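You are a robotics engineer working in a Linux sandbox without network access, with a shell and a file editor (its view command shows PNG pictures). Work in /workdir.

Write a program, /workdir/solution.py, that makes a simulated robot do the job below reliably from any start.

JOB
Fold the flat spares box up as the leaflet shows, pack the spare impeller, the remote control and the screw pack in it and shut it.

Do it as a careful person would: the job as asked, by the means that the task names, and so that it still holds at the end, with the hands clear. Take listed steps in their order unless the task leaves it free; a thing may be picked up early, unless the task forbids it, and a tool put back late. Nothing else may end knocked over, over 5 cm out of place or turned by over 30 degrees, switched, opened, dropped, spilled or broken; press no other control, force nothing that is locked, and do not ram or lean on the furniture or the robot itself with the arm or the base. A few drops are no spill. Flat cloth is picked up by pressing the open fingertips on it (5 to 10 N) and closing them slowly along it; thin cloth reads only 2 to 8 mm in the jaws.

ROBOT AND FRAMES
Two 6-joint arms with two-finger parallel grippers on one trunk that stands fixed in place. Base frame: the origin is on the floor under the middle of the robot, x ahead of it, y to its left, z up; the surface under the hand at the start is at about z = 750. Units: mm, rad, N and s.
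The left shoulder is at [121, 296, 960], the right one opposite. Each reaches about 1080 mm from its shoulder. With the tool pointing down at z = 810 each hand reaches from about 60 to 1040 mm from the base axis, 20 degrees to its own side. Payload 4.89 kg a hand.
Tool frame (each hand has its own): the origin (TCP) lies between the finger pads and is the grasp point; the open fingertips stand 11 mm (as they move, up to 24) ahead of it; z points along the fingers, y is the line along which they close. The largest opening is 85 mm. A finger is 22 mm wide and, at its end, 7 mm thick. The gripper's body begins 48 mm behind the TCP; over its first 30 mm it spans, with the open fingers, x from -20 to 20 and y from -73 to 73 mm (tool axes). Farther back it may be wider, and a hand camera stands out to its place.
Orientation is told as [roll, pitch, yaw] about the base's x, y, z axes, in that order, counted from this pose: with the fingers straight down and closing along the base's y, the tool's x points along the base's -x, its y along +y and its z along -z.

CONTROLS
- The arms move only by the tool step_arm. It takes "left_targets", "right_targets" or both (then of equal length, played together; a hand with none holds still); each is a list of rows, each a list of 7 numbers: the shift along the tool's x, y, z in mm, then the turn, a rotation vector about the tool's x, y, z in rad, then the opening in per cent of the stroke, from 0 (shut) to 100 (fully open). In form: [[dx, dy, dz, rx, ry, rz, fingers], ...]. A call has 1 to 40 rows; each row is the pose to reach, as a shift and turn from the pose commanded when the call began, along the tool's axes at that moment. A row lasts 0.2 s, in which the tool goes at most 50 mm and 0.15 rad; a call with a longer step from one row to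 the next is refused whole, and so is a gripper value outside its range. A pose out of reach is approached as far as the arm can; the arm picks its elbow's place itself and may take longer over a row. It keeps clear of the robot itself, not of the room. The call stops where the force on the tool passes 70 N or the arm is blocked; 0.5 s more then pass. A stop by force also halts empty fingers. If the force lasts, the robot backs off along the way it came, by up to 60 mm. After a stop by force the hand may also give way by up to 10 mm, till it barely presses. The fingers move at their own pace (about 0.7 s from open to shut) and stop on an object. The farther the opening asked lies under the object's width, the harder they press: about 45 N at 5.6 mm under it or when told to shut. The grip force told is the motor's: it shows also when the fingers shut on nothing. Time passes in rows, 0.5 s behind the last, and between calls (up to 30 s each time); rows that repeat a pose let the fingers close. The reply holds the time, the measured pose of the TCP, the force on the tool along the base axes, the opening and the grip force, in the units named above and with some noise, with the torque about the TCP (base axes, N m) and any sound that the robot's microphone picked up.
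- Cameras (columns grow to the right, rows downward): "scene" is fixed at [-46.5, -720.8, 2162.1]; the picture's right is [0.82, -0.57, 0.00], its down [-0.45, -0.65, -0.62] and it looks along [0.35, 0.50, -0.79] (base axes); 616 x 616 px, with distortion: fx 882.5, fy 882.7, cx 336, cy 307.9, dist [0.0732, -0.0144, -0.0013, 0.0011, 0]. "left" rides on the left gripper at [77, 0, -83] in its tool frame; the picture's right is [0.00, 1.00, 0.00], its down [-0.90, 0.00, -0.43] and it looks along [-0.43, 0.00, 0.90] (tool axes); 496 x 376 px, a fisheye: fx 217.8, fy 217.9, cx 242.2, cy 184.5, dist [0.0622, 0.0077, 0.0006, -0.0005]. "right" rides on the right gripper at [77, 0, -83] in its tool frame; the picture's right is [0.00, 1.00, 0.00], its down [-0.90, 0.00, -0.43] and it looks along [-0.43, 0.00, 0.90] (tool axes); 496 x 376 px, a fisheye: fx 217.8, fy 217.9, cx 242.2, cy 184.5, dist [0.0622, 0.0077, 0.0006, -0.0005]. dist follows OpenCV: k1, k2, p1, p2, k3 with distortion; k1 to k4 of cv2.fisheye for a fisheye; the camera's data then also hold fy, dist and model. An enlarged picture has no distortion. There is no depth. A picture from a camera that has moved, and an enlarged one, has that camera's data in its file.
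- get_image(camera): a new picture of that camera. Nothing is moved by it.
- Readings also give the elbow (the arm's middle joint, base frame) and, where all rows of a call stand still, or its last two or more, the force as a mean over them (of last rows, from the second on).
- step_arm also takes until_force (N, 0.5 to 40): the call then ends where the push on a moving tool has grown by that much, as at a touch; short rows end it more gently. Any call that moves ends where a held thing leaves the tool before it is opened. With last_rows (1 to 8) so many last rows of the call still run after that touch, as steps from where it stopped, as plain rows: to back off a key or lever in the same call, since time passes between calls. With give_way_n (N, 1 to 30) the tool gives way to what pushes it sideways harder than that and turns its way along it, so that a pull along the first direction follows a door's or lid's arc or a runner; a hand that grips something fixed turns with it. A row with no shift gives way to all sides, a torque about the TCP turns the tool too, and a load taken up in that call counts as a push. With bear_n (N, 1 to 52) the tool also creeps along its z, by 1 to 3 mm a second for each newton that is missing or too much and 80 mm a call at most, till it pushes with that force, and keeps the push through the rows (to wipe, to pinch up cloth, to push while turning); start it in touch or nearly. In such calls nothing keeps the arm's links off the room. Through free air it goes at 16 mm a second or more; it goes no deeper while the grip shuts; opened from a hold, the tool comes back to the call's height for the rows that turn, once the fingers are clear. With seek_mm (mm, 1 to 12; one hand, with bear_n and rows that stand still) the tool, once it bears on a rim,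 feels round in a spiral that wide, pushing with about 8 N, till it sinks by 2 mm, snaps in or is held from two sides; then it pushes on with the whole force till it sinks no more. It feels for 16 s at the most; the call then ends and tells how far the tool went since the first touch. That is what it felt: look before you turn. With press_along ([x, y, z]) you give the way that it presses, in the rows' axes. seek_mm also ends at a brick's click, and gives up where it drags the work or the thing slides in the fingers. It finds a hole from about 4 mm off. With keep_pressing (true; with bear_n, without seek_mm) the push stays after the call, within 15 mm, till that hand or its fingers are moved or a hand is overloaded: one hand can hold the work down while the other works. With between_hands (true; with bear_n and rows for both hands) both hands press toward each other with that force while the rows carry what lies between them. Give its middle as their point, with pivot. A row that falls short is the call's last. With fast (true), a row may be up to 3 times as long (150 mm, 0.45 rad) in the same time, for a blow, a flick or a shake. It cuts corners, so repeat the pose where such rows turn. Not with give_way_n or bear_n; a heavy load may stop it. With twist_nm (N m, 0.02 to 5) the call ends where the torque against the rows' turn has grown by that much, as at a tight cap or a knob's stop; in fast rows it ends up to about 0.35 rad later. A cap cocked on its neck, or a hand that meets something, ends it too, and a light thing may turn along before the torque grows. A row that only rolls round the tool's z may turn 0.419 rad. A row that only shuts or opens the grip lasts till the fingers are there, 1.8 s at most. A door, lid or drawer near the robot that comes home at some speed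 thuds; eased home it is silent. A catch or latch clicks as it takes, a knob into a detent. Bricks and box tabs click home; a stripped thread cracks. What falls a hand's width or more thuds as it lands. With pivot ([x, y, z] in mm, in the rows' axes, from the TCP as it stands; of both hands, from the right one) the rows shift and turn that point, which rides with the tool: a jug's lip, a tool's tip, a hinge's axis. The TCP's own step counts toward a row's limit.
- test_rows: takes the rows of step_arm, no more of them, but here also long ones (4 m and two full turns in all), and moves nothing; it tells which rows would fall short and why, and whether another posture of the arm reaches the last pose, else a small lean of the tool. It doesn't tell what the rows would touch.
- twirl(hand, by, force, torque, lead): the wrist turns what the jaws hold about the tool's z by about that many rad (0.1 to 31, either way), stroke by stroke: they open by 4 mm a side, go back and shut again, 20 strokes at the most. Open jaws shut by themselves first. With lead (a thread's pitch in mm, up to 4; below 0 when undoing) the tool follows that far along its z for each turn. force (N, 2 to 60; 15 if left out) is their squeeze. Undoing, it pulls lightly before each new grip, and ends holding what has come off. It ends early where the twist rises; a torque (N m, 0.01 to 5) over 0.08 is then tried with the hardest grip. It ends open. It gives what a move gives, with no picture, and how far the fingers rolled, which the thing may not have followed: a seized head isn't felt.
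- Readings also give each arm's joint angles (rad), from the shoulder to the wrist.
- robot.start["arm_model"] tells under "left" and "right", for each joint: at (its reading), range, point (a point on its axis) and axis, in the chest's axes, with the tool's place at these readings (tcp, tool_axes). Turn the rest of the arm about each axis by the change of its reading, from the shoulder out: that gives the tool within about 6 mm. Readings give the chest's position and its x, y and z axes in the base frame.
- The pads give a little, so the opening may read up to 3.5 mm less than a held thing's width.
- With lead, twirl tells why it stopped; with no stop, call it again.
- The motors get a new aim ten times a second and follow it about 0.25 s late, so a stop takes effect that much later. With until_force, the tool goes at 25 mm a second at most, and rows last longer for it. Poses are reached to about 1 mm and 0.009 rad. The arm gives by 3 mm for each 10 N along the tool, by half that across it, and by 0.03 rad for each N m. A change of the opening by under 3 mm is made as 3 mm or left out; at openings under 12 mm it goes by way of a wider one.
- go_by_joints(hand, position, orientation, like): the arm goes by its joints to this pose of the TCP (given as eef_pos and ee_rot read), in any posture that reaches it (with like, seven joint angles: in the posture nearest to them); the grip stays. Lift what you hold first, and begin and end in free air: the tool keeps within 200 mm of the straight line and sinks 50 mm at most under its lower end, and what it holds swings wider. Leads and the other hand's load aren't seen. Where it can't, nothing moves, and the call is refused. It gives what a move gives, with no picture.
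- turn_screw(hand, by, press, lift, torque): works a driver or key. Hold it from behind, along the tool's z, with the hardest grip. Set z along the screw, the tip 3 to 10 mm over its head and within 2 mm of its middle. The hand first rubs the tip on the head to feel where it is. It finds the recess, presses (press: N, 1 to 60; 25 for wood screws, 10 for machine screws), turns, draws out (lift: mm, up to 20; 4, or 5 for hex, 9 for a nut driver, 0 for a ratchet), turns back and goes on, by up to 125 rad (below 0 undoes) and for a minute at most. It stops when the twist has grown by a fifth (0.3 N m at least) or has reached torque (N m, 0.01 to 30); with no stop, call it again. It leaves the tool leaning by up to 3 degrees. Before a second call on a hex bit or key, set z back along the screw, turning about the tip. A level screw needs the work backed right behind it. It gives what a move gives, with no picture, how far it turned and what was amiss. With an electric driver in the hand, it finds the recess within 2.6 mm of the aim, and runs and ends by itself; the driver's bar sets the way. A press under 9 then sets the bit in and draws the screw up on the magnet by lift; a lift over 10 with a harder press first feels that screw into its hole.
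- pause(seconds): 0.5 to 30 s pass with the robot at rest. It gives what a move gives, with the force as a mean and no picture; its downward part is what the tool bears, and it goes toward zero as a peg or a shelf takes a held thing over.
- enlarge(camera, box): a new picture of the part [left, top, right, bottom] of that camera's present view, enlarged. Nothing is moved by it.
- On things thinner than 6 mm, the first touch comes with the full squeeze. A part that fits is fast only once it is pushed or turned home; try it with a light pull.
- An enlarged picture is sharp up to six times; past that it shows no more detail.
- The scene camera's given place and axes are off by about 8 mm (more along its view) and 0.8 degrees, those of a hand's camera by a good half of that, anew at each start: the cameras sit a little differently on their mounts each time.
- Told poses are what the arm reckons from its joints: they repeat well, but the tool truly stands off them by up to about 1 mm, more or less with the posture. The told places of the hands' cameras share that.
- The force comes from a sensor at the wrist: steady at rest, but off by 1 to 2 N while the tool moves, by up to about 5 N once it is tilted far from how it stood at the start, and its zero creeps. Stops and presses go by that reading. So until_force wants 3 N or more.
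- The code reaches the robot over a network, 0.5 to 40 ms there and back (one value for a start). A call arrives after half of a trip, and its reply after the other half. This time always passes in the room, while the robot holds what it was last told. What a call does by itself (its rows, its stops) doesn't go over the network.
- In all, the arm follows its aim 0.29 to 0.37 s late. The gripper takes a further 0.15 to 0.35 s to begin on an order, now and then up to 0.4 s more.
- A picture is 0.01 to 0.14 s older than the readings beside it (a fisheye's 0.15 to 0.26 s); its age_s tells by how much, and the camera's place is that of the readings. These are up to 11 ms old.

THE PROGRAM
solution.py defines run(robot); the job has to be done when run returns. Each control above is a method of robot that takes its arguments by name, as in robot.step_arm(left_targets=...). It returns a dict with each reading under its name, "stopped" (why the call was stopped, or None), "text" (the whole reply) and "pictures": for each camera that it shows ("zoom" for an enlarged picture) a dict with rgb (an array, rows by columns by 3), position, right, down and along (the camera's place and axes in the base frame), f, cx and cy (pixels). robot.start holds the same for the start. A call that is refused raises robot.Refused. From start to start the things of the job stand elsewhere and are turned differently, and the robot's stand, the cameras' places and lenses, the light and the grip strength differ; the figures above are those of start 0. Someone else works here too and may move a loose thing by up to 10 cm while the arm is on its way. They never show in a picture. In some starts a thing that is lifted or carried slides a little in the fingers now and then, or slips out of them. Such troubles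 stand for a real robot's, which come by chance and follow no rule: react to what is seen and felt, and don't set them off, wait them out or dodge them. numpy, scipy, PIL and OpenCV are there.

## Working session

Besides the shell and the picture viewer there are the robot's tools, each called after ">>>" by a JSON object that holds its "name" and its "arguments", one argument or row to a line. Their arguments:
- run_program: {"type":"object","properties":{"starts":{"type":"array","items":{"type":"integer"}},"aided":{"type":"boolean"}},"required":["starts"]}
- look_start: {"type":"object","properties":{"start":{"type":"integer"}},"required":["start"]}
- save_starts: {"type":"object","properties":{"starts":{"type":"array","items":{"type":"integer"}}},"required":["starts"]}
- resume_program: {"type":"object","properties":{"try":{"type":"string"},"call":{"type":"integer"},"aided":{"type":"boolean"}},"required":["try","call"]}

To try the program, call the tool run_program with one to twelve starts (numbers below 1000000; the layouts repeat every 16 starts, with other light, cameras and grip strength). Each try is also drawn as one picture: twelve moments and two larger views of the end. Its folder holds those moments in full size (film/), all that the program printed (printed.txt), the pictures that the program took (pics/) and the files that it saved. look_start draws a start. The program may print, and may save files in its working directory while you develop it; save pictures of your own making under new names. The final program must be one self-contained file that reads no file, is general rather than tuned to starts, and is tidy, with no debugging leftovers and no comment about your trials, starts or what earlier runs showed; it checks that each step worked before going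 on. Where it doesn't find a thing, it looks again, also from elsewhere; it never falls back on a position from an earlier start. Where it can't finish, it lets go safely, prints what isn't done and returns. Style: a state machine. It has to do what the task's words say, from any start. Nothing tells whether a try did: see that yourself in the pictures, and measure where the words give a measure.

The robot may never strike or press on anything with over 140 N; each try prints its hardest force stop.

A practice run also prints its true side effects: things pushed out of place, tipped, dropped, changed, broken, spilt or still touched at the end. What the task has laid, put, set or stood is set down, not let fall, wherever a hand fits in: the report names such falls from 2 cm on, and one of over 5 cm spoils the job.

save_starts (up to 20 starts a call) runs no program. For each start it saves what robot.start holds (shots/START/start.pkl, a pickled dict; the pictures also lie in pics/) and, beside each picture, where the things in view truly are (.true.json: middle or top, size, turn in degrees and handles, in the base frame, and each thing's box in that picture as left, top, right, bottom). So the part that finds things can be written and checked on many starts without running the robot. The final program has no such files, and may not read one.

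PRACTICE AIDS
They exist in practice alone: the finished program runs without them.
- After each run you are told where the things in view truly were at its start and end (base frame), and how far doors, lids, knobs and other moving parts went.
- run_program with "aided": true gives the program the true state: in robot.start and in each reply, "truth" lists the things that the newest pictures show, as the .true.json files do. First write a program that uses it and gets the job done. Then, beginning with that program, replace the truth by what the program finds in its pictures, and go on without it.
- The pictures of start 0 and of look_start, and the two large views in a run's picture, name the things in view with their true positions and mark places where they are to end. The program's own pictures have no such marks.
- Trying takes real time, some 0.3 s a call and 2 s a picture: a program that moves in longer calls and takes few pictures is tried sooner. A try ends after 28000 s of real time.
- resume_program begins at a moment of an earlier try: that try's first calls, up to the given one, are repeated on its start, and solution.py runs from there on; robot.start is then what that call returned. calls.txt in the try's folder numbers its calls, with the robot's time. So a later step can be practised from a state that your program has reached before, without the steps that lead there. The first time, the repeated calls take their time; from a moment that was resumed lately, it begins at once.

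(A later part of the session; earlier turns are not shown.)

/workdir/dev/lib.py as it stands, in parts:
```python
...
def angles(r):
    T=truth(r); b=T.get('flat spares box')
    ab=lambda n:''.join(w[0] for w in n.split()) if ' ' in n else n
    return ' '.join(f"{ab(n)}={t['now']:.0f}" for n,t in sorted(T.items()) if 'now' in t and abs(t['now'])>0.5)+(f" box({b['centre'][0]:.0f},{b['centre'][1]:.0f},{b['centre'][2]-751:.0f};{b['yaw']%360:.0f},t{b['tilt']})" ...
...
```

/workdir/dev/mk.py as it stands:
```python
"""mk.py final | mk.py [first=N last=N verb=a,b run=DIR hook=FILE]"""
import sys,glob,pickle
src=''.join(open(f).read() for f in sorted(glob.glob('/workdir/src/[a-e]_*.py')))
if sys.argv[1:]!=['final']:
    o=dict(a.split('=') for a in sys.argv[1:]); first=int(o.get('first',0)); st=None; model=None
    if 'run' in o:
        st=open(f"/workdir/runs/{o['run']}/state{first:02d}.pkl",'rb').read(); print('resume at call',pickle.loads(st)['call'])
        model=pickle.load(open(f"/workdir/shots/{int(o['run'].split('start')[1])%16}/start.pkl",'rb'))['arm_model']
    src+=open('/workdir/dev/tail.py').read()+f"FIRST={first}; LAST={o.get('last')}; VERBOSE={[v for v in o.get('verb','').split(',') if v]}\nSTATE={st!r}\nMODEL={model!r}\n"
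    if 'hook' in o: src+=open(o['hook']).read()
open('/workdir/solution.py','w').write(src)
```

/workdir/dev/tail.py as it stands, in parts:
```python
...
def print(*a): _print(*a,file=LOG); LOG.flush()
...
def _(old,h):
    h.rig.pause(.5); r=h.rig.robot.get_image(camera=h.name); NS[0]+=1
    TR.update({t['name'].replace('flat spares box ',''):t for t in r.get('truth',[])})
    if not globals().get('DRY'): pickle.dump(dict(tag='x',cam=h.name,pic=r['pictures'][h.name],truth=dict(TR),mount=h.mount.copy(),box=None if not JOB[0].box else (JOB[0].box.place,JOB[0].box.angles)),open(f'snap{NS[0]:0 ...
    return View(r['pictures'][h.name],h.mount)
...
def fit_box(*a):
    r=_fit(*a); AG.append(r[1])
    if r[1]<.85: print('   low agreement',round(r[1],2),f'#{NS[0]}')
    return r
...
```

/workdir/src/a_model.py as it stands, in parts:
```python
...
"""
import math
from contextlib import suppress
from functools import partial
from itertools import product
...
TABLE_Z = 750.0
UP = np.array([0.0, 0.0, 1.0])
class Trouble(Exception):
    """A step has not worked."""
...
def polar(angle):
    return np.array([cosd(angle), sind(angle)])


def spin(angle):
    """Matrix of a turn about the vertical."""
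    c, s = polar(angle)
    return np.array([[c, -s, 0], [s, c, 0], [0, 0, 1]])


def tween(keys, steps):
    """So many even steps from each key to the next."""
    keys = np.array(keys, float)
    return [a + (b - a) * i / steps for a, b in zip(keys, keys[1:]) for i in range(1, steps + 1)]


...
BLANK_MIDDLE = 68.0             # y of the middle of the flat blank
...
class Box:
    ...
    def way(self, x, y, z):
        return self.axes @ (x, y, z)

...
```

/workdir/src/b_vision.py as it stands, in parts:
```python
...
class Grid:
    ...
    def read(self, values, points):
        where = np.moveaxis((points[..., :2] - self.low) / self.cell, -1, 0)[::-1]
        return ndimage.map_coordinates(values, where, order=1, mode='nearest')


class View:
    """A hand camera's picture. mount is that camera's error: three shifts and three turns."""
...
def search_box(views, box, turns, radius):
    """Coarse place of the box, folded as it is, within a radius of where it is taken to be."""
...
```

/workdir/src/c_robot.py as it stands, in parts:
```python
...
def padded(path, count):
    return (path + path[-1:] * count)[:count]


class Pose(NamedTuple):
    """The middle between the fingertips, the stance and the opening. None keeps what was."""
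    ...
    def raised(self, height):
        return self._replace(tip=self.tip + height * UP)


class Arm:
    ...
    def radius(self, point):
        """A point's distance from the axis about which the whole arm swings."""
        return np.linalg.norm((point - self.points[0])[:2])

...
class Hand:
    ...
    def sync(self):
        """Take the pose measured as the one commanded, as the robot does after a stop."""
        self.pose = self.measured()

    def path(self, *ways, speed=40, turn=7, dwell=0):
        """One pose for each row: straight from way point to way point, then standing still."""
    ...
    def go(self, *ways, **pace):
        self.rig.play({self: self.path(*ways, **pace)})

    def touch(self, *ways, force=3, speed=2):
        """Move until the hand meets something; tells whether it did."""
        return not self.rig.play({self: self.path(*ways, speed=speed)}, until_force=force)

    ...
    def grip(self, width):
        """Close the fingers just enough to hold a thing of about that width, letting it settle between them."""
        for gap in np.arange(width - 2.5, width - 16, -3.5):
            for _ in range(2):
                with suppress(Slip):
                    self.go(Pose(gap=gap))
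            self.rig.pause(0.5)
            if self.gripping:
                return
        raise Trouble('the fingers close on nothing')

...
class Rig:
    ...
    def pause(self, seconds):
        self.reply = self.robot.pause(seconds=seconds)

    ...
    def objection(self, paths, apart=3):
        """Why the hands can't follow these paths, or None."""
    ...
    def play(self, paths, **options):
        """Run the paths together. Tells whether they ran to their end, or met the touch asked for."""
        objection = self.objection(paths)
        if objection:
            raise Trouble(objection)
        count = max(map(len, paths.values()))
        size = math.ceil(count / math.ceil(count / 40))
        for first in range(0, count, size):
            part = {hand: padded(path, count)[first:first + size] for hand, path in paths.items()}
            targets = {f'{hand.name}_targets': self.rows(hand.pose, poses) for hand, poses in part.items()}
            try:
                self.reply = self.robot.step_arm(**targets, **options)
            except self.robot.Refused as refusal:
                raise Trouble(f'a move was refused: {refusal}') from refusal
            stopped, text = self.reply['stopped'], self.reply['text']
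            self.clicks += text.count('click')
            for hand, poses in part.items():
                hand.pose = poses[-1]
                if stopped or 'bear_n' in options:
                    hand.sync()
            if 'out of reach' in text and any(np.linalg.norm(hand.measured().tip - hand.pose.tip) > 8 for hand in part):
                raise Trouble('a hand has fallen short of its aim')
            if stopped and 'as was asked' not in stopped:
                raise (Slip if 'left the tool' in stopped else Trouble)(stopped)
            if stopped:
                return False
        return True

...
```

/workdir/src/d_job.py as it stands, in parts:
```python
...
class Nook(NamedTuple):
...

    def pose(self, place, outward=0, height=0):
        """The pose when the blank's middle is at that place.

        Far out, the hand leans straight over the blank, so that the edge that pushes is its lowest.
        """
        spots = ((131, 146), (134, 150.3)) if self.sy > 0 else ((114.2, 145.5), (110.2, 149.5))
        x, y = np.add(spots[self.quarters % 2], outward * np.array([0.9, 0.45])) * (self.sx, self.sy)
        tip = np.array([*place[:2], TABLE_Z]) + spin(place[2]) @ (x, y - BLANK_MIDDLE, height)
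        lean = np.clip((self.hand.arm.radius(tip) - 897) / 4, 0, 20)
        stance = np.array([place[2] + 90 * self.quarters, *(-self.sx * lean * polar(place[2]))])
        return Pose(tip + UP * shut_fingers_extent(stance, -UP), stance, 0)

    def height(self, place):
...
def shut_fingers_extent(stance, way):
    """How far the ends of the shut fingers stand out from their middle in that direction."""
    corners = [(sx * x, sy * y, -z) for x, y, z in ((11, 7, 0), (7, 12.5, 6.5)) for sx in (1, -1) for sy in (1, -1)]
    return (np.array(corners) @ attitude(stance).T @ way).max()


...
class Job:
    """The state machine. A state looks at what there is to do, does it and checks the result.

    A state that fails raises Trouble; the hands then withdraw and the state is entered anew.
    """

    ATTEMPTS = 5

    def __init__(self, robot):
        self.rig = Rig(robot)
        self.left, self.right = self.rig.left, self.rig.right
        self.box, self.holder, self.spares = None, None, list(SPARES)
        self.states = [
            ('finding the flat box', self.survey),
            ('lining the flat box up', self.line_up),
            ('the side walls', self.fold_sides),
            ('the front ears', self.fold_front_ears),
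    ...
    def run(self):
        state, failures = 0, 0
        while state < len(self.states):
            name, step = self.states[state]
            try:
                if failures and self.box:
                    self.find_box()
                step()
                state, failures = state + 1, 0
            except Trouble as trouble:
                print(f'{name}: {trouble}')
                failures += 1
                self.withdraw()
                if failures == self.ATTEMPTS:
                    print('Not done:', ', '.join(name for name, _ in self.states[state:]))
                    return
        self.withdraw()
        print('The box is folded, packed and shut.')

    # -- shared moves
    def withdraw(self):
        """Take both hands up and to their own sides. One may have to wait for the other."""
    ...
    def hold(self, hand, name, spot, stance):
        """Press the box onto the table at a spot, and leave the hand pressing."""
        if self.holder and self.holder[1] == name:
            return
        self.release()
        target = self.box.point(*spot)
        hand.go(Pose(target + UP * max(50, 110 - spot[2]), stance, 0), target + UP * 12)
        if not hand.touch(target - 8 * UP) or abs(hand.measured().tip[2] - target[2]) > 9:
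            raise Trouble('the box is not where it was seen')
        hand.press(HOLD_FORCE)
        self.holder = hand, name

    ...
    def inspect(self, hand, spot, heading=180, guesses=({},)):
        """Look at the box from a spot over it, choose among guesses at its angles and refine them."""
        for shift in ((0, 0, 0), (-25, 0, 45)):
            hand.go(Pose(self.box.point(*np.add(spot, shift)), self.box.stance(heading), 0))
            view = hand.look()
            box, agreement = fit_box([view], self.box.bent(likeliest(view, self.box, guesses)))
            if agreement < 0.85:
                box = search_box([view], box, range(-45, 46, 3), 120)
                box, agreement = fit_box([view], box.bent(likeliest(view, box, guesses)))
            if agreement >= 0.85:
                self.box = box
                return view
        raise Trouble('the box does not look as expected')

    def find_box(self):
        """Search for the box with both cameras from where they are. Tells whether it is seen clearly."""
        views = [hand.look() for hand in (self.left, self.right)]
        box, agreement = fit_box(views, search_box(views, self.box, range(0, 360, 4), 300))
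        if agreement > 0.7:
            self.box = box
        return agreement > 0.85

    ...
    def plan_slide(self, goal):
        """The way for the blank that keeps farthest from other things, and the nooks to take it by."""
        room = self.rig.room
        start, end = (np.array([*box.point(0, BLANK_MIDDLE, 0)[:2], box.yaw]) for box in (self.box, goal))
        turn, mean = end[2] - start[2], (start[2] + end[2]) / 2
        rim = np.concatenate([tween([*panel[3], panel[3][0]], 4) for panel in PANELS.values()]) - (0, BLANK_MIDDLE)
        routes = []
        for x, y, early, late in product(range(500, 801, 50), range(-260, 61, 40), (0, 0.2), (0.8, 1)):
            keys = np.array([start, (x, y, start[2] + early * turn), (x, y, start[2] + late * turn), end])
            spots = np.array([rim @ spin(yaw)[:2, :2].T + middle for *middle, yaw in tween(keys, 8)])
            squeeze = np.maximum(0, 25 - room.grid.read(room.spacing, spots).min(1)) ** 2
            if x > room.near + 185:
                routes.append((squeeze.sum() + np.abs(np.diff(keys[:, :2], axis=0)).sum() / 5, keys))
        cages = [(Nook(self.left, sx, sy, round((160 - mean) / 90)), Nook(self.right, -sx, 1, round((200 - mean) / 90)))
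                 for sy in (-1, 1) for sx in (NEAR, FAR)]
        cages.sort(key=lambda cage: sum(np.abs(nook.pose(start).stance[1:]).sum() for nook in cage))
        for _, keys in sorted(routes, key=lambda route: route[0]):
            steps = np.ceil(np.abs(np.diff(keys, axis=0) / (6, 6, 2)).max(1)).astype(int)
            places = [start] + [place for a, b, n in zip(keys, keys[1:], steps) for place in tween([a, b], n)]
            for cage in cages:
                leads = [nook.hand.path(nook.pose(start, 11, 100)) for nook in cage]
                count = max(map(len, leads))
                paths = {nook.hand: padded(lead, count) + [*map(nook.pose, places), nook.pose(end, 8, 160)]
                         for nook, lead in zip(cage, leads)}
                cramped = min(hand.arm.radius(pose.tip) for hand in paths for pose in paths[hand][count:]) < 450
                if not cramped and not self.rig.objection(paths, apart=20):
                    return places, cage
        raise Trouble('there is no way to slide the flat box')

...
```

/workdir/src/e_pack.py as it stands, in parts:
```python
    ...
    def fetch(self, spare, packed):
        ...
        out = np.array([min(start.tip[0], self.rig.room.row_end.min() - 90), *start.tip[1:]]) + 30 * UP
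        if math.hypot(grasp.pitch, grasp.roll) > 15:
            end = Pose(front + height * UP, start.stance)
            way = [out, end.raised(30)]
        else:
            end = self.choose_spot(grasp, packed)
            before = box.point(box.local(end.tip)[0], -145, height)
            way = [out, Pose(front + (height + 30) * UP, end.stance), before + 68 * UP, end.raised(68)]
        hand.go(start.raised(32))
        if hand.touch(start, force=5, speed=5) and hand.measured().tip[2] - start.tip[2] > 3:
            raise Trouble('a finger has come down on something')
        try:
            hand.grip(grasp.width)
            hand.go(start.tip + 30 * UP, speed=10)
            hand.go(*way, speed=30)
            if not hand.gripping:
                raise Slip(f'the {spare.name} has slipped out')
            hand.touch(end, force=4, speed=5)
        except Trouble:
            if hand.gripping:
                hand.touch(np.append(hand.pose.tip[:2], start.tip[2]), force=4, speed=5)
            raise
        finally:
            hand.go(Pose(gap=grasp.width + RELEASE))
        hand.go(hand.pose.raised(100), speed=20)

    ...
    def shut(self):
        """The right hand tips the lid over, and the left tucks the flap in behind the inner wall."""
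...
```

```bash
cd /workdir && python3 - <<'E'
def sub(p,*pairs):
    s=open(p).read()
    for a,b in pairs:
        assert s.count(a)==1,(p,a,s.count(a)); s=s.replace(a,b)
    open(p,'w').write(s)
sub('src/a_model.py',("import math\n","import math\nfrom collections import Counter\n"))
sub('src/c_robot.py',("""        self.rig.pause(0.5)
        return View(""","""        self.rig.pause(0.5)
        self.sync()
        return View("""),
 ("np.arange(width - 2.5, width - 16, -3.5)","np.arange(width - 2.5, width - 22, -3.5)"))
sub('dev/tail.py',("h.rig.pause(.5); r=","h.rig.pause(.5); h.sync(); r="))
sub('src/d_job.py',
("""        state, failures = 0, 0
        while state < len(self.states):
            name, step = self.states[state]
            try:
                if failures and self.box:
                    self.find_box()
                step()
                state, failures = state + 1, 0
            except Trouble as trouble:
                print(f'{name}: {trouble}')
                failures += 1
                self.withdraw()
                if failures == self.ATTEMPTS:
                    print('Not done:', ', '.join(name for name, _ in self.states[state:]))
                    return
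        self.withdraw()
        print('The box is folded, packed and shut.')
""","""        state, failures = 0, Counter()
        while state < len(self.states):
            name, step = self.states[state]
            try:
                step()
                state += 1
            except Trouble as trouble:
                print(f'{name}: {trouble}')
                failures[name] += 1
                self.withdraw()
                if failures[name] == self.ATTEMPTS:
                    print('Not done:', ', '.join(name for name, _ in self.states[state:]))
                    return
                if self.box and self.find_box() and max(self.box.angles.values()) < 10:
                    state = self.LINING_UP
        self.withdraw()
        print('The box is folded, packed and shut.')
"""),
("    ATTEMPTS = 5\n","    ATTEMPTS = 5\n    LINING_UP = 1       # the state to go back to while the box is still flat\n"),
("""        hand.go(Pose(target + UP * max(50, 110 - spot[2]), stance, 0), target + UP * 12)
""","""        hand.go(Pose(target + UP * max(50, 110 - spot[2]), stance, 0))
        hand.sync()
        hand.go(Pose(target + UP * 12, stance))
"""),
("""            if agreement >= 0.85:
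                self.box = box
                return view
""","""            if agreement >= 0.85:
                moved, self.box = np.linalg.norm(box.origin - self.box.origin), box
                if self.holder and moved > 12:
                    raise Trouble('the box has moved under the hand that holds it')
                return view
"""),
("""        box, agreement = fit_box(views, search_box(views, self.box, range(0, 360, 4), 300))
        if agreement > 0.7:
""","""        box, agreement = fit_box(views, self.box)
        for chosen in (views, views[:1], views[1:]):
            if agreement < 0.9:
                found = fit_box(views, search_box(chosen, self.box, range(0, 360, 4), 300))
                box, agreement = max((box, agreement), found, key=lambda fit: fit[1])
        if agreement > 0.7:
"""),
("""        cages.sort(key=lambda cage: sum(np.abs(nook.pose(start).stance[1:]).sum() for nook in cage))
        for _, keys in sorted(routes, key=lambda route: route[0]):
            steps = np.ceil(np.abs(np.diff(keys, axis=0) / (6, 6, 2)).max(1)).astype(int)
            places = [start] + [place for a, b, n in zip(keys, keys[1:], steps) for place in tween([a, b], n)]
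            for cage in cages:
                leads = [nook.hand.path(nook.pose(start, 11, 100)) for nook in cage]
                count = max(map(len, leads))
                paths = {nook.hand: padded(lead, count) + [*map(nook.pose, places), nook.pose(end, 8, 160)]
                         for nook, lead in zip(cage, leads)}
                cramped = min(hand.arm.radius(pose.tip) for hand in paths for pose in paths[hand][count:]) < 450
                if not cramped and not self.rig.objection(paths, apart=20):
                    return places, cage
""","""        options = [(cost + 30 * max(nook.lean(place) for nook in cage for place in keys), keys, cage)
                   for (cost, keys), cage in product(routes, cages)]
        for _, keys, cage in sorted(options, key=lambda option: option[0]):
            steps = np.ceil(np.abs(np.diff(keys, axis=0) / (6, 6, 2)).max(1)).astype(int)
            places = [start] + [place for a, b, n in zip(keys, keys[1:], steps) for place in tween([a, b], n)]
            if min(nook.hand.arm.radius(nook.tip(place)) for nook in cage for place in places) < 450:
                continue
            leads = [nook.hand.path(nook.pose(start, 11, 100)) for nook in cage]
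            count = max(map(len, leads))
            paths = {nook.hand: padded(lead, count) + [*map(nook.pose, places), nook.pose(end, 8, 160)]
                     for nook, lead in zip(cage, leads)}
            if not self.rig.objection(paths, apart=20):
                return places, cage
"""),
("""    def pose(self, place, outward=0, height=0):
        \"\"\"The pose when the blank's middle is at that place.

        Far out, the hand leans straight over the blank, so that the edge that pushes is its lowest.
        \"\"\"
        spots = ((131, 146), (134, 150.3)) if self.sy > 0 else ((114.2, 145.5), (110.2, 149.5))
        x, y = np.add(spots[self.quarters % 2], outward * np.array([0.9, 0.45])) * (self.sx, self.sy)
        tip = np.array([*place[:2], TABLE_Z]) + spin(place[2]) @ (x, y - BLANK_MIDDLE, height)
        lean = np.clip((self.hand.arm.radius(tip) - 897) / 4, 0, 20)
        stance = np.array([place[2] + 90 * self.quarters, *(-self.sx * lean * polar(place[2]))])
        return Pose(tip + UP * shut_fingers_extent(stance, -UP), stance, 0)
""","""    def tip(self, place, outward=0):
        \"\"\"The fingertips' spot on the table when the blank's middle is at that place.\"\"\"
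        spots = ((131, 146), (134, 150.3)) if self.sy > 0 else ((114.2, 145.5), (110.2, 149.5))
        x, y = np.add(spots[self.quarters % 2], outward * np.array([0.9, 0.45])) * (self.sx, self.sy)
        return np.array([*place[:2], TABLE_Z]) + spin(place[2]) @ (x, y - BLANK_MIDDLE, 0)

    def lean(self, place, outward=0):
        \"\"\"Far out, the hand leans straight over the blank, so that the edge that pushes is its lowest.\"\"\"
        return np.clip((self.hand.arm.radius(self.tip(place, outward)) - 897) / 4, 0, 20)

    def pose(self, place, outward=0, height=0):
        stance = np.array([place[2] + 90 * self.quarters, *(-self.sx * self.lean(place, outward) * polar(place[2]))])
        return Pose(self.tip(place, outward) + UP * (height + shut_fingers_extent(stance, -UP)), stance, 0)
"""))
sub('src/e_pack.py',
("""        hand.go(start.raised(32))
""","""        hand.go(start.raised(32))
        hand.sync()
"""),
("""            hand.touch(end, force=4, speed=5)
        except""","""            hand.sync()
            if hand.touch(end, force=4, speed=5) and hand.pose.tip[2] - end.tip[2] > 12:
                hand.go(*way[:0:-1], speed=30)
                raise Trouble(f'the {spare.name} has met something on its way down')
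        except"""))
E
cat dev/dry.py; python3 dev/mk.py && time python3 dev/dry.py "range(16)" 2 2>&1 | tail -40
```

```text
"""offline run of src/ against an ideal kinematic robot (guard checks only): dry.py STARTS [LAST]"""
import sys,pickle,glob,json,time,traceback
exec(''.join(open(f).read() for f in sorted(glob.glob('/workdir/src/[a-e]_*.py'))))
np.set_printoptions(precision=0,suppress=True,linewidth=170)
class Fake:
    class Refused(Exception): pass
    def __init__(s,d):
        s.start=d; s.s={k:v for k,v in d.items() if k!='pictures'}; s.s['stopped']=None; s.s['text']=''
        s.arms={n:Arm(d['arm_model'][n],np.array(d['chest position'],float)) for n in ('left','right')}
    def step_arm(s,**kw):
        s.s=dict(s.s); n=0
        for h,a in s.arms.items():
            rows=kw.get(h+'_targets')
            if not rows: continue
            p=np.array(s.s[h+'_eef_pos'],float); R=Rotation.from_euler('xyz',s.s[h+'_ee_rot']).as_matrix()@FINGERS_DOWN
            Q=np.array(s.s[h+'_joint angles'],float); q=Q[a.JOINTS]; prev=np.zeros(6); n=len(rows); assert n<=40
            for r in rows:
                assert np.linalg.norm(np.array(r[:3])-prev[:3])<=50.01,'step'
                assert (Rotation.from_rotvec(r[3:6])*Rotation.from_rotvec(prev[3:]).inv()).magnitude()<=.1501,'turn'
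                assert 0<=r[6]<=100
                prev=np.array(r[:6]); P=p+R@r[:3]; RR=R@Rotation.from_rotvec(r[3:6]).as_matrix()
                class X: frame=staticmethod(lambda:(P,RR))
                q2=a.solve(q,X); q=q if q2 is None else q2
            Q[a.JOINTS]=q; s.s.update({h+'_eef_pos':P,h+'_ee_rot':Rotation.from_matrix(RR@FINGERS_DOWN.T).as_euler('xyz'),h+'_joint angles':Q,h+'_opening':r[6]*.85,h+'_finger_force':20})
        s.s['time']+=.2*n+.5
        return s.s
    def pause(s,seconds): s.s=dict(s.s); s.s['time']+=seconds; return s.s
def touch(h,way,force=3,speed=2):
    who=traceback.extract_stack(limit=2)[0].name; way=way if isinstance(way,Pose) else Pose(way)
    h.go(way.raised(dict(crack=6,hold=8,slide=5).get(who,0)),speed=speed); return who!='fetch'
Hand.touch=touch
class FV:
    def __init__(s,h): s.h=h
Hand.look=lambda h:(h.rig.pause(.5),FV(h))[1]
_sb,_fb,_Room=search_box,fit_box,Room
MIN=[None]; _cl=Rig.clearances
def one(n,last):
    global search_box,fit_box,Room,likeliest,find_spare
    d=pickle.load(open(f'/workdir/shots/{n}/start.pkl','rb')); T={}
    for c in ('scene','left','right'):
        for t in json.load(open(f'/workdir/shots/{n}/pics/000_{c}.true.json'))['things']: T[t['name']]=t
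    t=T['flat spares box']; V=[View(d['pictures'][c],np.zeros(6)) for c in ('left','right')]
    true=Box(*t['centre'][:2],t['yaw']%360); room=_Room(V,true); j=Job(Fake(d)); A={}
    search_box=lambda v,b,*a:j.box or true; fit_box=lambda v,b,*a:(b.bent(A),1); Room=lambda *a:room; likeliest=lambda *a:{}
    P={sp.name:np.array([*T[sp.name]['centre'][:2],(T[sp.name]['yaw']+o)%sp.symmetry]) for sp,o in zip(SPARES,(0,0,90))}
    find_spare=lambda v,sp,g:P[sp.name] if g is room.top or np.linalg.norm(g.points.mean((0,1))-P[sp.name][:2])<150 else None
    for k,v in eval(sys.argv[3] if len(sys.argv)>3 else '{}').items(): P[SPARES[k].name]+=v
    def after(name,f):
        old=getattr(j,name); setattr(j,name,lambda *a:(f(*a),old(*a))[1])
    cur=[None]; after('fold_panel',lambda name,*a:cur.__setitem__(0,{name:93 if 'wing' in name else 62 if 'flap' in name else 86}))
    after('fold_ear',lambda h,sx,sy,o:cur.__setitem__(0,{f"{SIDE_NAME[sx]} {'front' if sy<0 else 'back'} ear":84}))
    after('square_side',lambda sx:A.update({'front wall':89}))
    op=j.rig.pause
    def pause(s):
        if s>=2: A.update(cur[0] or {})
        op(s)
    j.rig.pause=pause
    of=j.fetch
    def fetch(sp,p):
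        END[1]=None; of(sp,p); g=END[2]; e=j.left.pose; g=g._replace(turn=g.turn+e.stance[0]-g.heading)
        P[sp.name]=np.array([*(e.tip-g.pose((0,0)).tip)[:2],g.turn]); G[sp.name]=np.array([*j.box.local(np.append(P[sp.name][:2],0))[:2],e.stance[0]])
    j.fetch=fetch
    oc=j.choose_grasp; G={}
    def cg(sp,p,o): r=END[2]=oc(sp,p,o); G.setdefault(sp.name[:6],np.array([r.heading,r.pitch,r.roll,sp.grips.index(r.grip)])); return r
    j.choose_grasp=cg
    op2=j.plan_slide
    def ps(g):
        t0=time.time(); pl,gr=op2(g); print('  slide',len(pl),pl[0],pl[len(pl)//2],pl[-1],[tuple(g[1:]) for g in gr],[g.pose(pl[0]).stance[1:] for g in gr],f'{time.time()-t0:.0f}s'); END[0]=Box(*(pl[-1]-spin(pl[-1][2])@(0,BLANK_MIDDLE,0))); return pl,gr
    j.plan_slide=ps; END=[None]*3; osl=j.slide; j.slide=lambda *a:(osl(*a),setattr(j,'box',END[0]))
    pl=j.rig.play
    def play(paths,**k):
        try: return pl(paths,**k)
        except Trouble as e:
            print('   play:',str(e)[:30],[(h.name,h.pose.tip,p[-1].tip,p[-1].stance) for h,p in paths.items()],[f'{f.name}:{f.lineno}' for f in traceback.extract_stack(limit=4)[:2]]); raise
    j.rig.play=play
    print('start',n,room.near,room.wall,room.right,room.row_end.min())
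    for k,(name,f) in enumerate(j.states[:last]):
        cur[0]={4:{'front wall':47},9:{'back wall':34},13:{'back wall':89,'lid':91}}.get(k)
        try: f()
        except Trouble as e: print('  FAIL',name,e); break
    else: j.withdraw(); print('  ok',j.rig.reply['time']//1,*G.values())
for n in eval(sys.argv[1]): one(n,eval(sys.argv[2]) if len(sys.argv)>2 else None)
  ok 45.0
start 3 338.0 624.0 -580.0 906
  slide 58 [591.  48. 156.] [573. -23. 177.] [ 620. -188.  180.] [(-1, -1, 0), (1, 1, 0)] [array([-0.,  0.]), array([ 0., -0.])] 0s
  ok 50.0
start 4 338.0 572.0 -628.0 822
  slide 34 [565.  -3. 178.] [ 585. -103.  178.] [ 597. -188.  180.] [(1, 1, 0), (-1, 1, 0)] [array([ 0., -0.]), array([-0.,  0.])] 0s
  ok 45.0
start 5 286.0 664.0 -532.0 878
  slide 39 [567.   2. 186.] [ 587. -109.  186.] [ 620. -188.  180.] [(1, 1, 0), (-1, 1, 0)] [array([0., 0.]), array([-0., -0.])] 0s
  ok 47.0
start 6 346.0 568.0 -636.0 910
  slide 93 [615. -13.  56.] [650. -60. 132.] [ 620. -188.  180.] [(1, 1, 0), (-1, 1, 1)] [array([-0., -0.]), array([0., 0.])] 1s
  ok 64.0
start 7 306.0 572.0 -644.0 866
  slide 35 [575. -94. 167.] [566. -89. 180.] [ 620. -188.  180.] [(1, -1, 0), (-1, 1, 0)] [array([ 0., -0.]), array([-0.,  0.])] 0s
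  ok 44.0
start 8 334.0 620.0 -588.0 934
  slide 78 [559.  68.  96.] [ 597. -162.  112.] [ 620. -188.  180.] [(1, -1, 0), (-1, 1, 1)] [array([ 0., -0.]), array([-0.,  0.])] 0s
  ok 58.0
start 9 434.0 576.0 -620.0 1046
  slide 126 [749.  34.  15.] [650.  60. 107.] [ 624. -188.  180.] [(1, 1, 1), (-1, 1, 1)] [array([-0., -0.]), array([0., 0.])] 1s
  ok 71.0
start 10 386.0 584.0 -624.0 1010
  slide 61 [807. -82. 190.] [630. -63. 188.] [ 620. -188.  180.] [(-1, -1, 0), (1, 1, 0)] [array([-0., -0.]), array([0., 0.])] 0s
  ok 50.0
start 11 438.0 628.0 -576.0 978
  slide 131 [768.  70.  11.] [650.  60. 100.] [ 628. -188.  180.] [(1, 1, 1), (-1, 1, 1)] [array([-0., -0.]), array([0., 0.])] 1s
  ok 71.0
start 12 378.0 640.0 -592.0 1018
  slide 48 [683.  53. 163.] [600. -60. 175.] [ 620. -188.  180.] [(1, -1, 0), (-1, 1, 0)] [array([ 0., -0.]), array([-0.,  0.])] 0s
  ok 47.0
start 13 438.0 640.0 -584.0 990
  slide 32 [ 784. -104.  180.] [ 691. -129.  180.] [ 628. -188.  180.] [(1, -1, 0), (-1, 1, 0)] [array([ 0., -0.]), array([-0.,  0.])] 0s
  ok 43.0
start 14 374.0 564.0 -640.0 866
  slide 110 [596.  -1.  49.] [ 650. -260.   97.] [ 620. -188.  180.] [(1, 1, 1), (-1, 1, 1)] [array([-0., -0.]), array([0., 0.])] 1s
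  ok 65.0
start 15 338.0 576.0 -636.0 966
  slide 66 [705.  10. 209.] [602.   2. 185.] [ 620. -188.  180.] [(-1, -1, 0), (1, 1, 0)] [array([-0., -0.]), array([0., 0.])] 0s
  ok 51.0
real	0m18.765s
user	0m18.641s
sys	0m0.203s
```

```bash
cd /workdir && python3 dev/mk.py verb=lining,pack,shut,lock
```

```text
(no output)
```

>>> {"name": "run_program", "arguments": {
  "starts": [17,25,22],
  "aided": true
}}

```text
start 17: the program ran to its end; ended at 629 s after 346 calls; force stops 0; side effects: none; picture: runs/048_start17/film.png
truly, at the start (base frame, mm): flat spares box middle [530.0, -34.0, 751.0], turned 23.0 degrees; spare impeller middle [832.0, 288.0, 760.0], turned 40.0 degrees; flat spares box inside top [529.0, -33.0, 753.0], turned 23.0 degrees; remote control middle [722.0, 115.0, 758.0], turned -94.0 degrees; screw pack middle [656.0, 328.0, 760.0], turned 76.0 degrees; flat spares box right front ear middle [690.0, -83.0, 751.0], turned to -0.0 degrees (shut 90.0, open 0.0); flat spares box wall top middle [584.0, -161.0, 751.0], turned to -0.0 degrees (shut 90.0, open 0.0); flat spares box front wall middle [572.0, -134.0, 751.0], turned to -0.0 degrees (shut 90.0, open 0.0); flat spares box inner wall middle [596.0, -188.0, 751.0], turned to -0.0 degrees (shut 90.0, open 0.0); flat spares box right side middle [647.0, 16.0, 751.0], turned to 0.0 degrees (shut 90.0, open 0.0); flat spares box left front ear middle [454.0, -183.0, 751.0], turned to -0.0 degrees (shut 90.0, open 0.0); leaflet middle [938.0, -59.0, 883.0], turned -90.0 degrees; flat spares box right back ear middle [605.0, 115.0, 751.0], turned to 0.0 degrees (shut 90.0, open 0.0); flat spares box lid flap middle [408.0, 251.0, 751.0], turned to 0.0 degrees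 (shut 90.0, open 0.0); flat spares box left side middle [412.0, -85.0, 751.0], turned to 0.0 degrees (shut 90.0, open 0.0); flat spares box back wall middle [487.0, 65.0, 751.0], turned to -0.0 degrees (shut 90.0, open 0.0)
truly, at the end (base frame, mm): flat spares box middle [627.0, -134.0, 752.0], turned -172.0 degrees; spare impeller middle [831.0, 288.0, 761.0], turned 35.0 degrees; flat spares box inside top [627.0, -135.0, 753.0], turned -172.0 degrees; remote control middle [722.0, 115.0, 758.0], turned -94.0 degrees; screw pack middle [656.0, 328.0, 760.0], turned 76.0 degrees; flat spares box right back ear middle [531.0, -255.0, 777.0], turned to -13.5 degrees (shut 90.0, open 0.0); flat spares box lid middle [656.0, -343.0, 752.0], turned to -0.0 degrees (shut 90.0, open 0.0); flat spares box right lid wing middle [541.0, -363.0, 752.0], turned to 0.0 degrees (shut 90.0, open 0.0); flat spares box back wall middle [642.0, -241.0, 752.0], turned to 0.0 degrees (shut 90.0, open 0.0); flat spares box left back ear middle [750.0, -224.0, 778.0], turned to -11.9 degrees (shut 90.0, open 0.0); flat spares box lid flap middle [670.0, -440.0, 752.0], turned to 0.0 degrees (shut 90.0, open 0.0); flat spares box left lid wing middle [773.0, -330.0, 752.0], turned to 0.0 degrees (shut 90.0, open 0.0); flat spares box right side middle [522.0, -148.0, 778.0], turned to 81.7 degrees (shut 90.0, open 0.0); flat spares box inner wall middle [609.0, -5.0, 797.0], turned to 35.9 degrees (shut 90.0, open 0.0); flat spares box left side middle [729.0, -119.0, 778.0], turned to 86.3 degrees (shut 90.0, open 0.0); flat spares box wall top middle [608.0, -1.0, 769.0], turned to 51.8 degrees (shut 90.0, open 0.0)
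truly, parts that move: flat spares box right front ear turns from 90 (shut) to 0 (open) degrees: -0 at the start, -30.3 to 94.1 on the way, 54.7 at the end; flat spares box wall top turns from 90 (shut) to 0 (open) degrees: -0 at the start, -0.8 to 96.2 on the way, 51.8 at the end; flat spares box front wall turns from 90 (shut) to 0 (open) degrees: -0 at the start, -0 to 90.6 on the way, 15.3 at the end; flat spares box inner wall turns from 90 (shut) to 0 (open) degrees: -0 at the start, -0 to 66.9 on the way, 35.9 at the end; flat spares box right side turns from 90 (shut) to 0 (open) degrees: 0 at the start, 0 to 147.4 on the way, 81.7 at the end; flat spares box left front ear turns from 90 (shut) to 0 (open) degrees: -0 at the start, -27.9 to 138.5 on the way, 81 at the end; flat spares box right back ear turns from 90 (shut) to 0 (open) degrees: 0 at the start, -30.3 to 0 on the way, -13.5 at the end; flat spares box lid flap turns from 90 (shut) to 0 (open) degrees: 0 at the start, 0 to 0 on the way, 0 at the end

start 25: the program ran to its end; ended at 628 s after 362 calls; force stops 0; side effects: none; picture: runs/048_start25/film.png
truly, at the start (base frame, mm): flat spares box middle [767.0, -32.0, 751.0], turned 15.0 degrees; spare impeller middle [963.0, 375.0, 760.0], turned 120.0 degrees; flat spares box inside top [766.0, -30.0, 753.0], turned 15.0 degrees; remote control middle [704.0, 430.0, 758.0], turned 40.0 degrees; screw pack middle [992.0, 215.0, 760.0], turned 162.0 degrees; flat spares box left front ear middle [672.0, -169.0, 751.0], turned to -0.0 degrees (shut 90.0, open 0.0); flat spares box left side middle [643.0, -66.0, 751.0], turned to 0.0 degrees (shut 90.0, open 0.0); flat spares box front wall middle [796.0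, -136.0, 751.0], turned to -0.0 degrees (shut 90.0, open 0.0); flat spares box wall top middle [804.0, -165.0, 751.0], turned to -0.0 degrees (shut 90.0, open 0.0); flat spares box inner wall middle [811.0, -193.0, 751.0], turned to -0.0 degrees (shut 90.0, open 0.0); flat spares box lid flap middle [684.0, 267.0, 751.0], turned to 0.0 degrees (shut 90.0, open 0.0); flat spares box left lid wing middle [596.0, 144.0, 751.0], turned to 0.0 degrees (shut 90.0, open 0.0); flat spares box lid middle [710.0, 172.0, 751.0], turned to 0.0 degrees (shut 90.0, open 0.0); flat spares box left back ear middle [615.0, 38.0, 751.0], turned to 0.0 degrees (shut 90.0, open 0.0); flat spares box right front ear middle [919.0, -101.0, 751.0], turned to -0.0 degrees (shut 90.0, open 0.0); flat spares box back wall middle [738.0, 73.0, 751.0], turned to -0.0 degrees (shut 90.0, open 0.0)
truly, at the end (base frame, mm): flat spares box middle [644.0, -132.0, 752.0], turned 175.0 degrees; spare impeller middle [963.0, 375.0, 760.0], turned 120.0 degrees; flat spares box inside top [644.0, -134.0, 753.0], turned 175.0 degrees; remote control middle [704.0, 430.0, 758.0], turned 40.0 degrees; screw pack middle [992.0, 215.0, 760.0], turned 162.0 degrees; flat spares box lid middle [624.0, -343.0, 752.0], turned to -0.0 degrees (shut 90.0, open 0.0); flat spares box right back ear middle [525.0, -228.0, 778.0], turned to -12.5 degrees (shut 90.0, open 0.0); flat spares box left back ear middle [744.0, -249.0, 777.0], turned to -12.1 degrees (shut 90.0, open 0.0); flat spares box back wall middle [634.0, -240.0, 752.0], turned to 0.0 degrees (shut 90.0, open 0.0); flat spares box lid flap middle [615.0, -441.0, 751.0], turned to 0.0 degrees (shut 90.0, open 0.0); flat spares box right lid wing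 middle [507.0, -335.0, 752.0], turned to 0.0 degrees (shut 90.0, open 0.0); flat spares box left lid wing middle [741.0, -357.0, 752.0], turned to 0.0 degrees (shut 90.0, open 0.0); flat spares box inner wall middle [659.0, 30.0, 778.0], turned to 14.0 degrees (shut 90.0, open 0.0); flat spares box right side middle [541.0, -123.0, 778.0], turned to 86.8 degrees (shut 90.0, open 0.0); flat spares box left side middle [748.0, -142.0, 778.0], turned to 83.6 degrees (shut 90.0, open 0.0); flat spares box wall top middle [657.0, 4.0, 764.0], turned to 3.5 degrees (shut 90.0, open 0.0)
truly, parts that move: flat spares box left front ear turns from 90 (shut) to 0 (open) degrees: -0 at the start, -27.9 to 94 on the way, 53.5 at the end; flat spares box left side turns from 90 (shut) to 0 (open) degrees: 0 at the start, 0 to 146.5 on the way, 83.6 at the end; flat spares box front wall turns from 90 (shut) to 0 (open) degrees: -0 at the start, -0 to 86.8 on the way, 12.2 at the end; flat spares box wall top turns from 90 (shut) to 0 (open) degrees: -0 at the start, -0 to 15.1 on the way, 3.5 at the end; flat spares box inner wall turns from 90 (shut) to 0 (open) degrees: -0 at the start, -0 to 32.5 on the way, 14 at the end; flat spares box lid flap turns from 90 (shut) to 0 (open) degrees: 0 at the start, 0 to 0 on the way, 0 at the end; flat spares box left lid wing turns from 90 (shut) to 0 (open) degrees: 0 at the start, 0 to 0 on the way, 0 at the end; flat spares box lid turns from 90 (shut) to 0 (open) degrees: 0 at the start, -0.1 to 0 on the way, -0 at the end

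start 22: the program ran to its end; ended at 761 s after 417 calls; force stops 1, the hardest at 70 N; side effects: none; picture: runs/048_start22/film.png
truly, at the start (base frame, mm): flat spares box middle [671.0, -51.0, 751.0], turned 56.0 degrees; spare impeller middle [856.0, 301.0, 760.0], turned -105.0 degrees; flat spares box inside top [670.0, -50.0, 753.0], turned 56.0 degrees; remote control middle [728.0, 378.0, 758.0], turned -124.0 degrees; screw pack middle [578.0, 325.0, 760.0], turned -166.0 degrees; flat spares box left back ear middle [510.0, -96.0, 751.0], turned to 0.0 degrees (shut 90.0, open 0.0); flat spares box left side middle [599.0, -157.0, 751.0], turned to 0.0 degrees (shut 90.0, open 0.0); flat spares box right lid wing middle [560.0, 167.0, 751.0], turned to 0.0 degrees (shut 90.0, open 0.0); flat spares box back wall middle [582.0, 10.0, 751.0], turned to -0.0 degrees (shut 90.0, open 0.0); flat spares box left lid wing middle [428.0, -27.0, 751.0], turned to 0.0 degrees (shut 90.0, open 0.0); flat spares box left front ear middle [688.0, -217.0, 751.0], turned to -0.0 degrees (shut 90.0, open 0.0); flat spares box lid middle [497.0, 68.0, 751.0], turned to 0.0 degrees (shut 90.0, open 0.0); flat spares box right back ear middle [655.0, 115.0, 751.0], turned to 0.0 degrees (shut 90.0, open 0.0); flat spares box front wall middle [760.0, -112.0, 751.0], turned to -0.0 degrees (shut 90.0, open 0.0); flat spares box wall top middle [785.0, -129.0, 751.0], turned to -0.0 degrees (shut 90.0, open 0.0); flat spares box lid flap middle [416.0, 124.0, 751.0], turned to 0.0 degrees (shut 90.0, open 0.0)
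truly, at the end (base frame, mm): flat spares box middle [635.0, -119.0, 751.0], turned 179.0 degrees; spare impeller middle [675.0, -103.0, 763.0], turned 166.0 degrees; flat spares box inside top [635.0, -120.0, 753.0], turned 179.0 degrees; remote control middle [590.0, -146.0, 761.0], turned 179.0 degrees; screw pack middle [647.0, -161.0, 763.0], turned 89.0 degrees; flat spares box back wall middle [634.0, -201.0, 778.0], turned to 89.4 degrees (shut 90.0, open 0.0); flat spares box right back ear middle [562.0, -196.0, 778.0], turned to 89.6 degrees (shut 90.0, open 0.0); flat spares box left back ear middle [707.0, -198.0, 778.0], turned to 89.6 degrees (shut 90.0, open 0.0); flat spares box lid middle [635.0, -124.0, 802.0], turned to 92.4 degrees (shut 90.0, open 0.0); flat spares box right lid wing middle [539.0, -120.0, 782.0], turned to 92.6 degrees (shut 90.0, open 0.0); flat spares box right side middle [534.0, -117.0, 778.0], turned to 89.5 degrees (shut 90.0, open 0.0); flat spares box left lid wing middle [731.0, -123.0, 782.0], turned to 92.2 degrees (shut 90.0, open 0.0); flat spares box left side middle [737.0, -120.0, 778.0], turned to 89.5 degrees (shut 90.0, open 0.0); flat spares box wall top middle [636.0, -40.0, 805.0], turned to 80.6 degrees (shut 90.0, open 0.0); flat spares box front wall middle [636.0, -37.0, 778.0], turned to 89.5 degrees (shut 90.0, open 0.0); flat spares box inner wall middle [636.0, -44.0, 780.0], turned to 98.5 degrees (shut 90.0, open 0.0)
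truly, parts that move: flat spares box left back ear turns from 90 (shut) to 0 (open) degrees: 0 at the start, -26.2 to 145.2 on the way, 89.6 at the end; flat spares box left side turns from 90 (shut) to 0 (open) degrees: 0 at the start, 0 to 145.7 on the way, 89.5 at the end; flat spares box right lid wing turns from 90 (shut) to 0 (open) degrees: 0 at the start, 0 to 156.5 on the way, 92.6 at the end; flat spares box back wall turns from 90 (shut) to 0 (open) degrees: -0 at the start, -0.1 to 90.5 on the way, 89.4 at the end; flat spares box left lid wing turns from 90 (shut) to 0 (open) degrees: 0 at the start, 0 to 155.9 on the way, 92.2 at the end; flat spares box left front ear turns from 90 (shut) to 0 (open) degrees: -0 at the start, -26.3 to 138.6 on the way, 89.6 at the end; flat spares box lid turns from 90 (shut) to 0 (open) degrees: 0 at the start, -0.6 to 92.4 on the way, 92.4 at the end; flat spares box right back ear turns from 90 (shut) to 0 (open) degrees: 0 at the start, -29.6 to 145.7 on the way, 89.6 at the end
```

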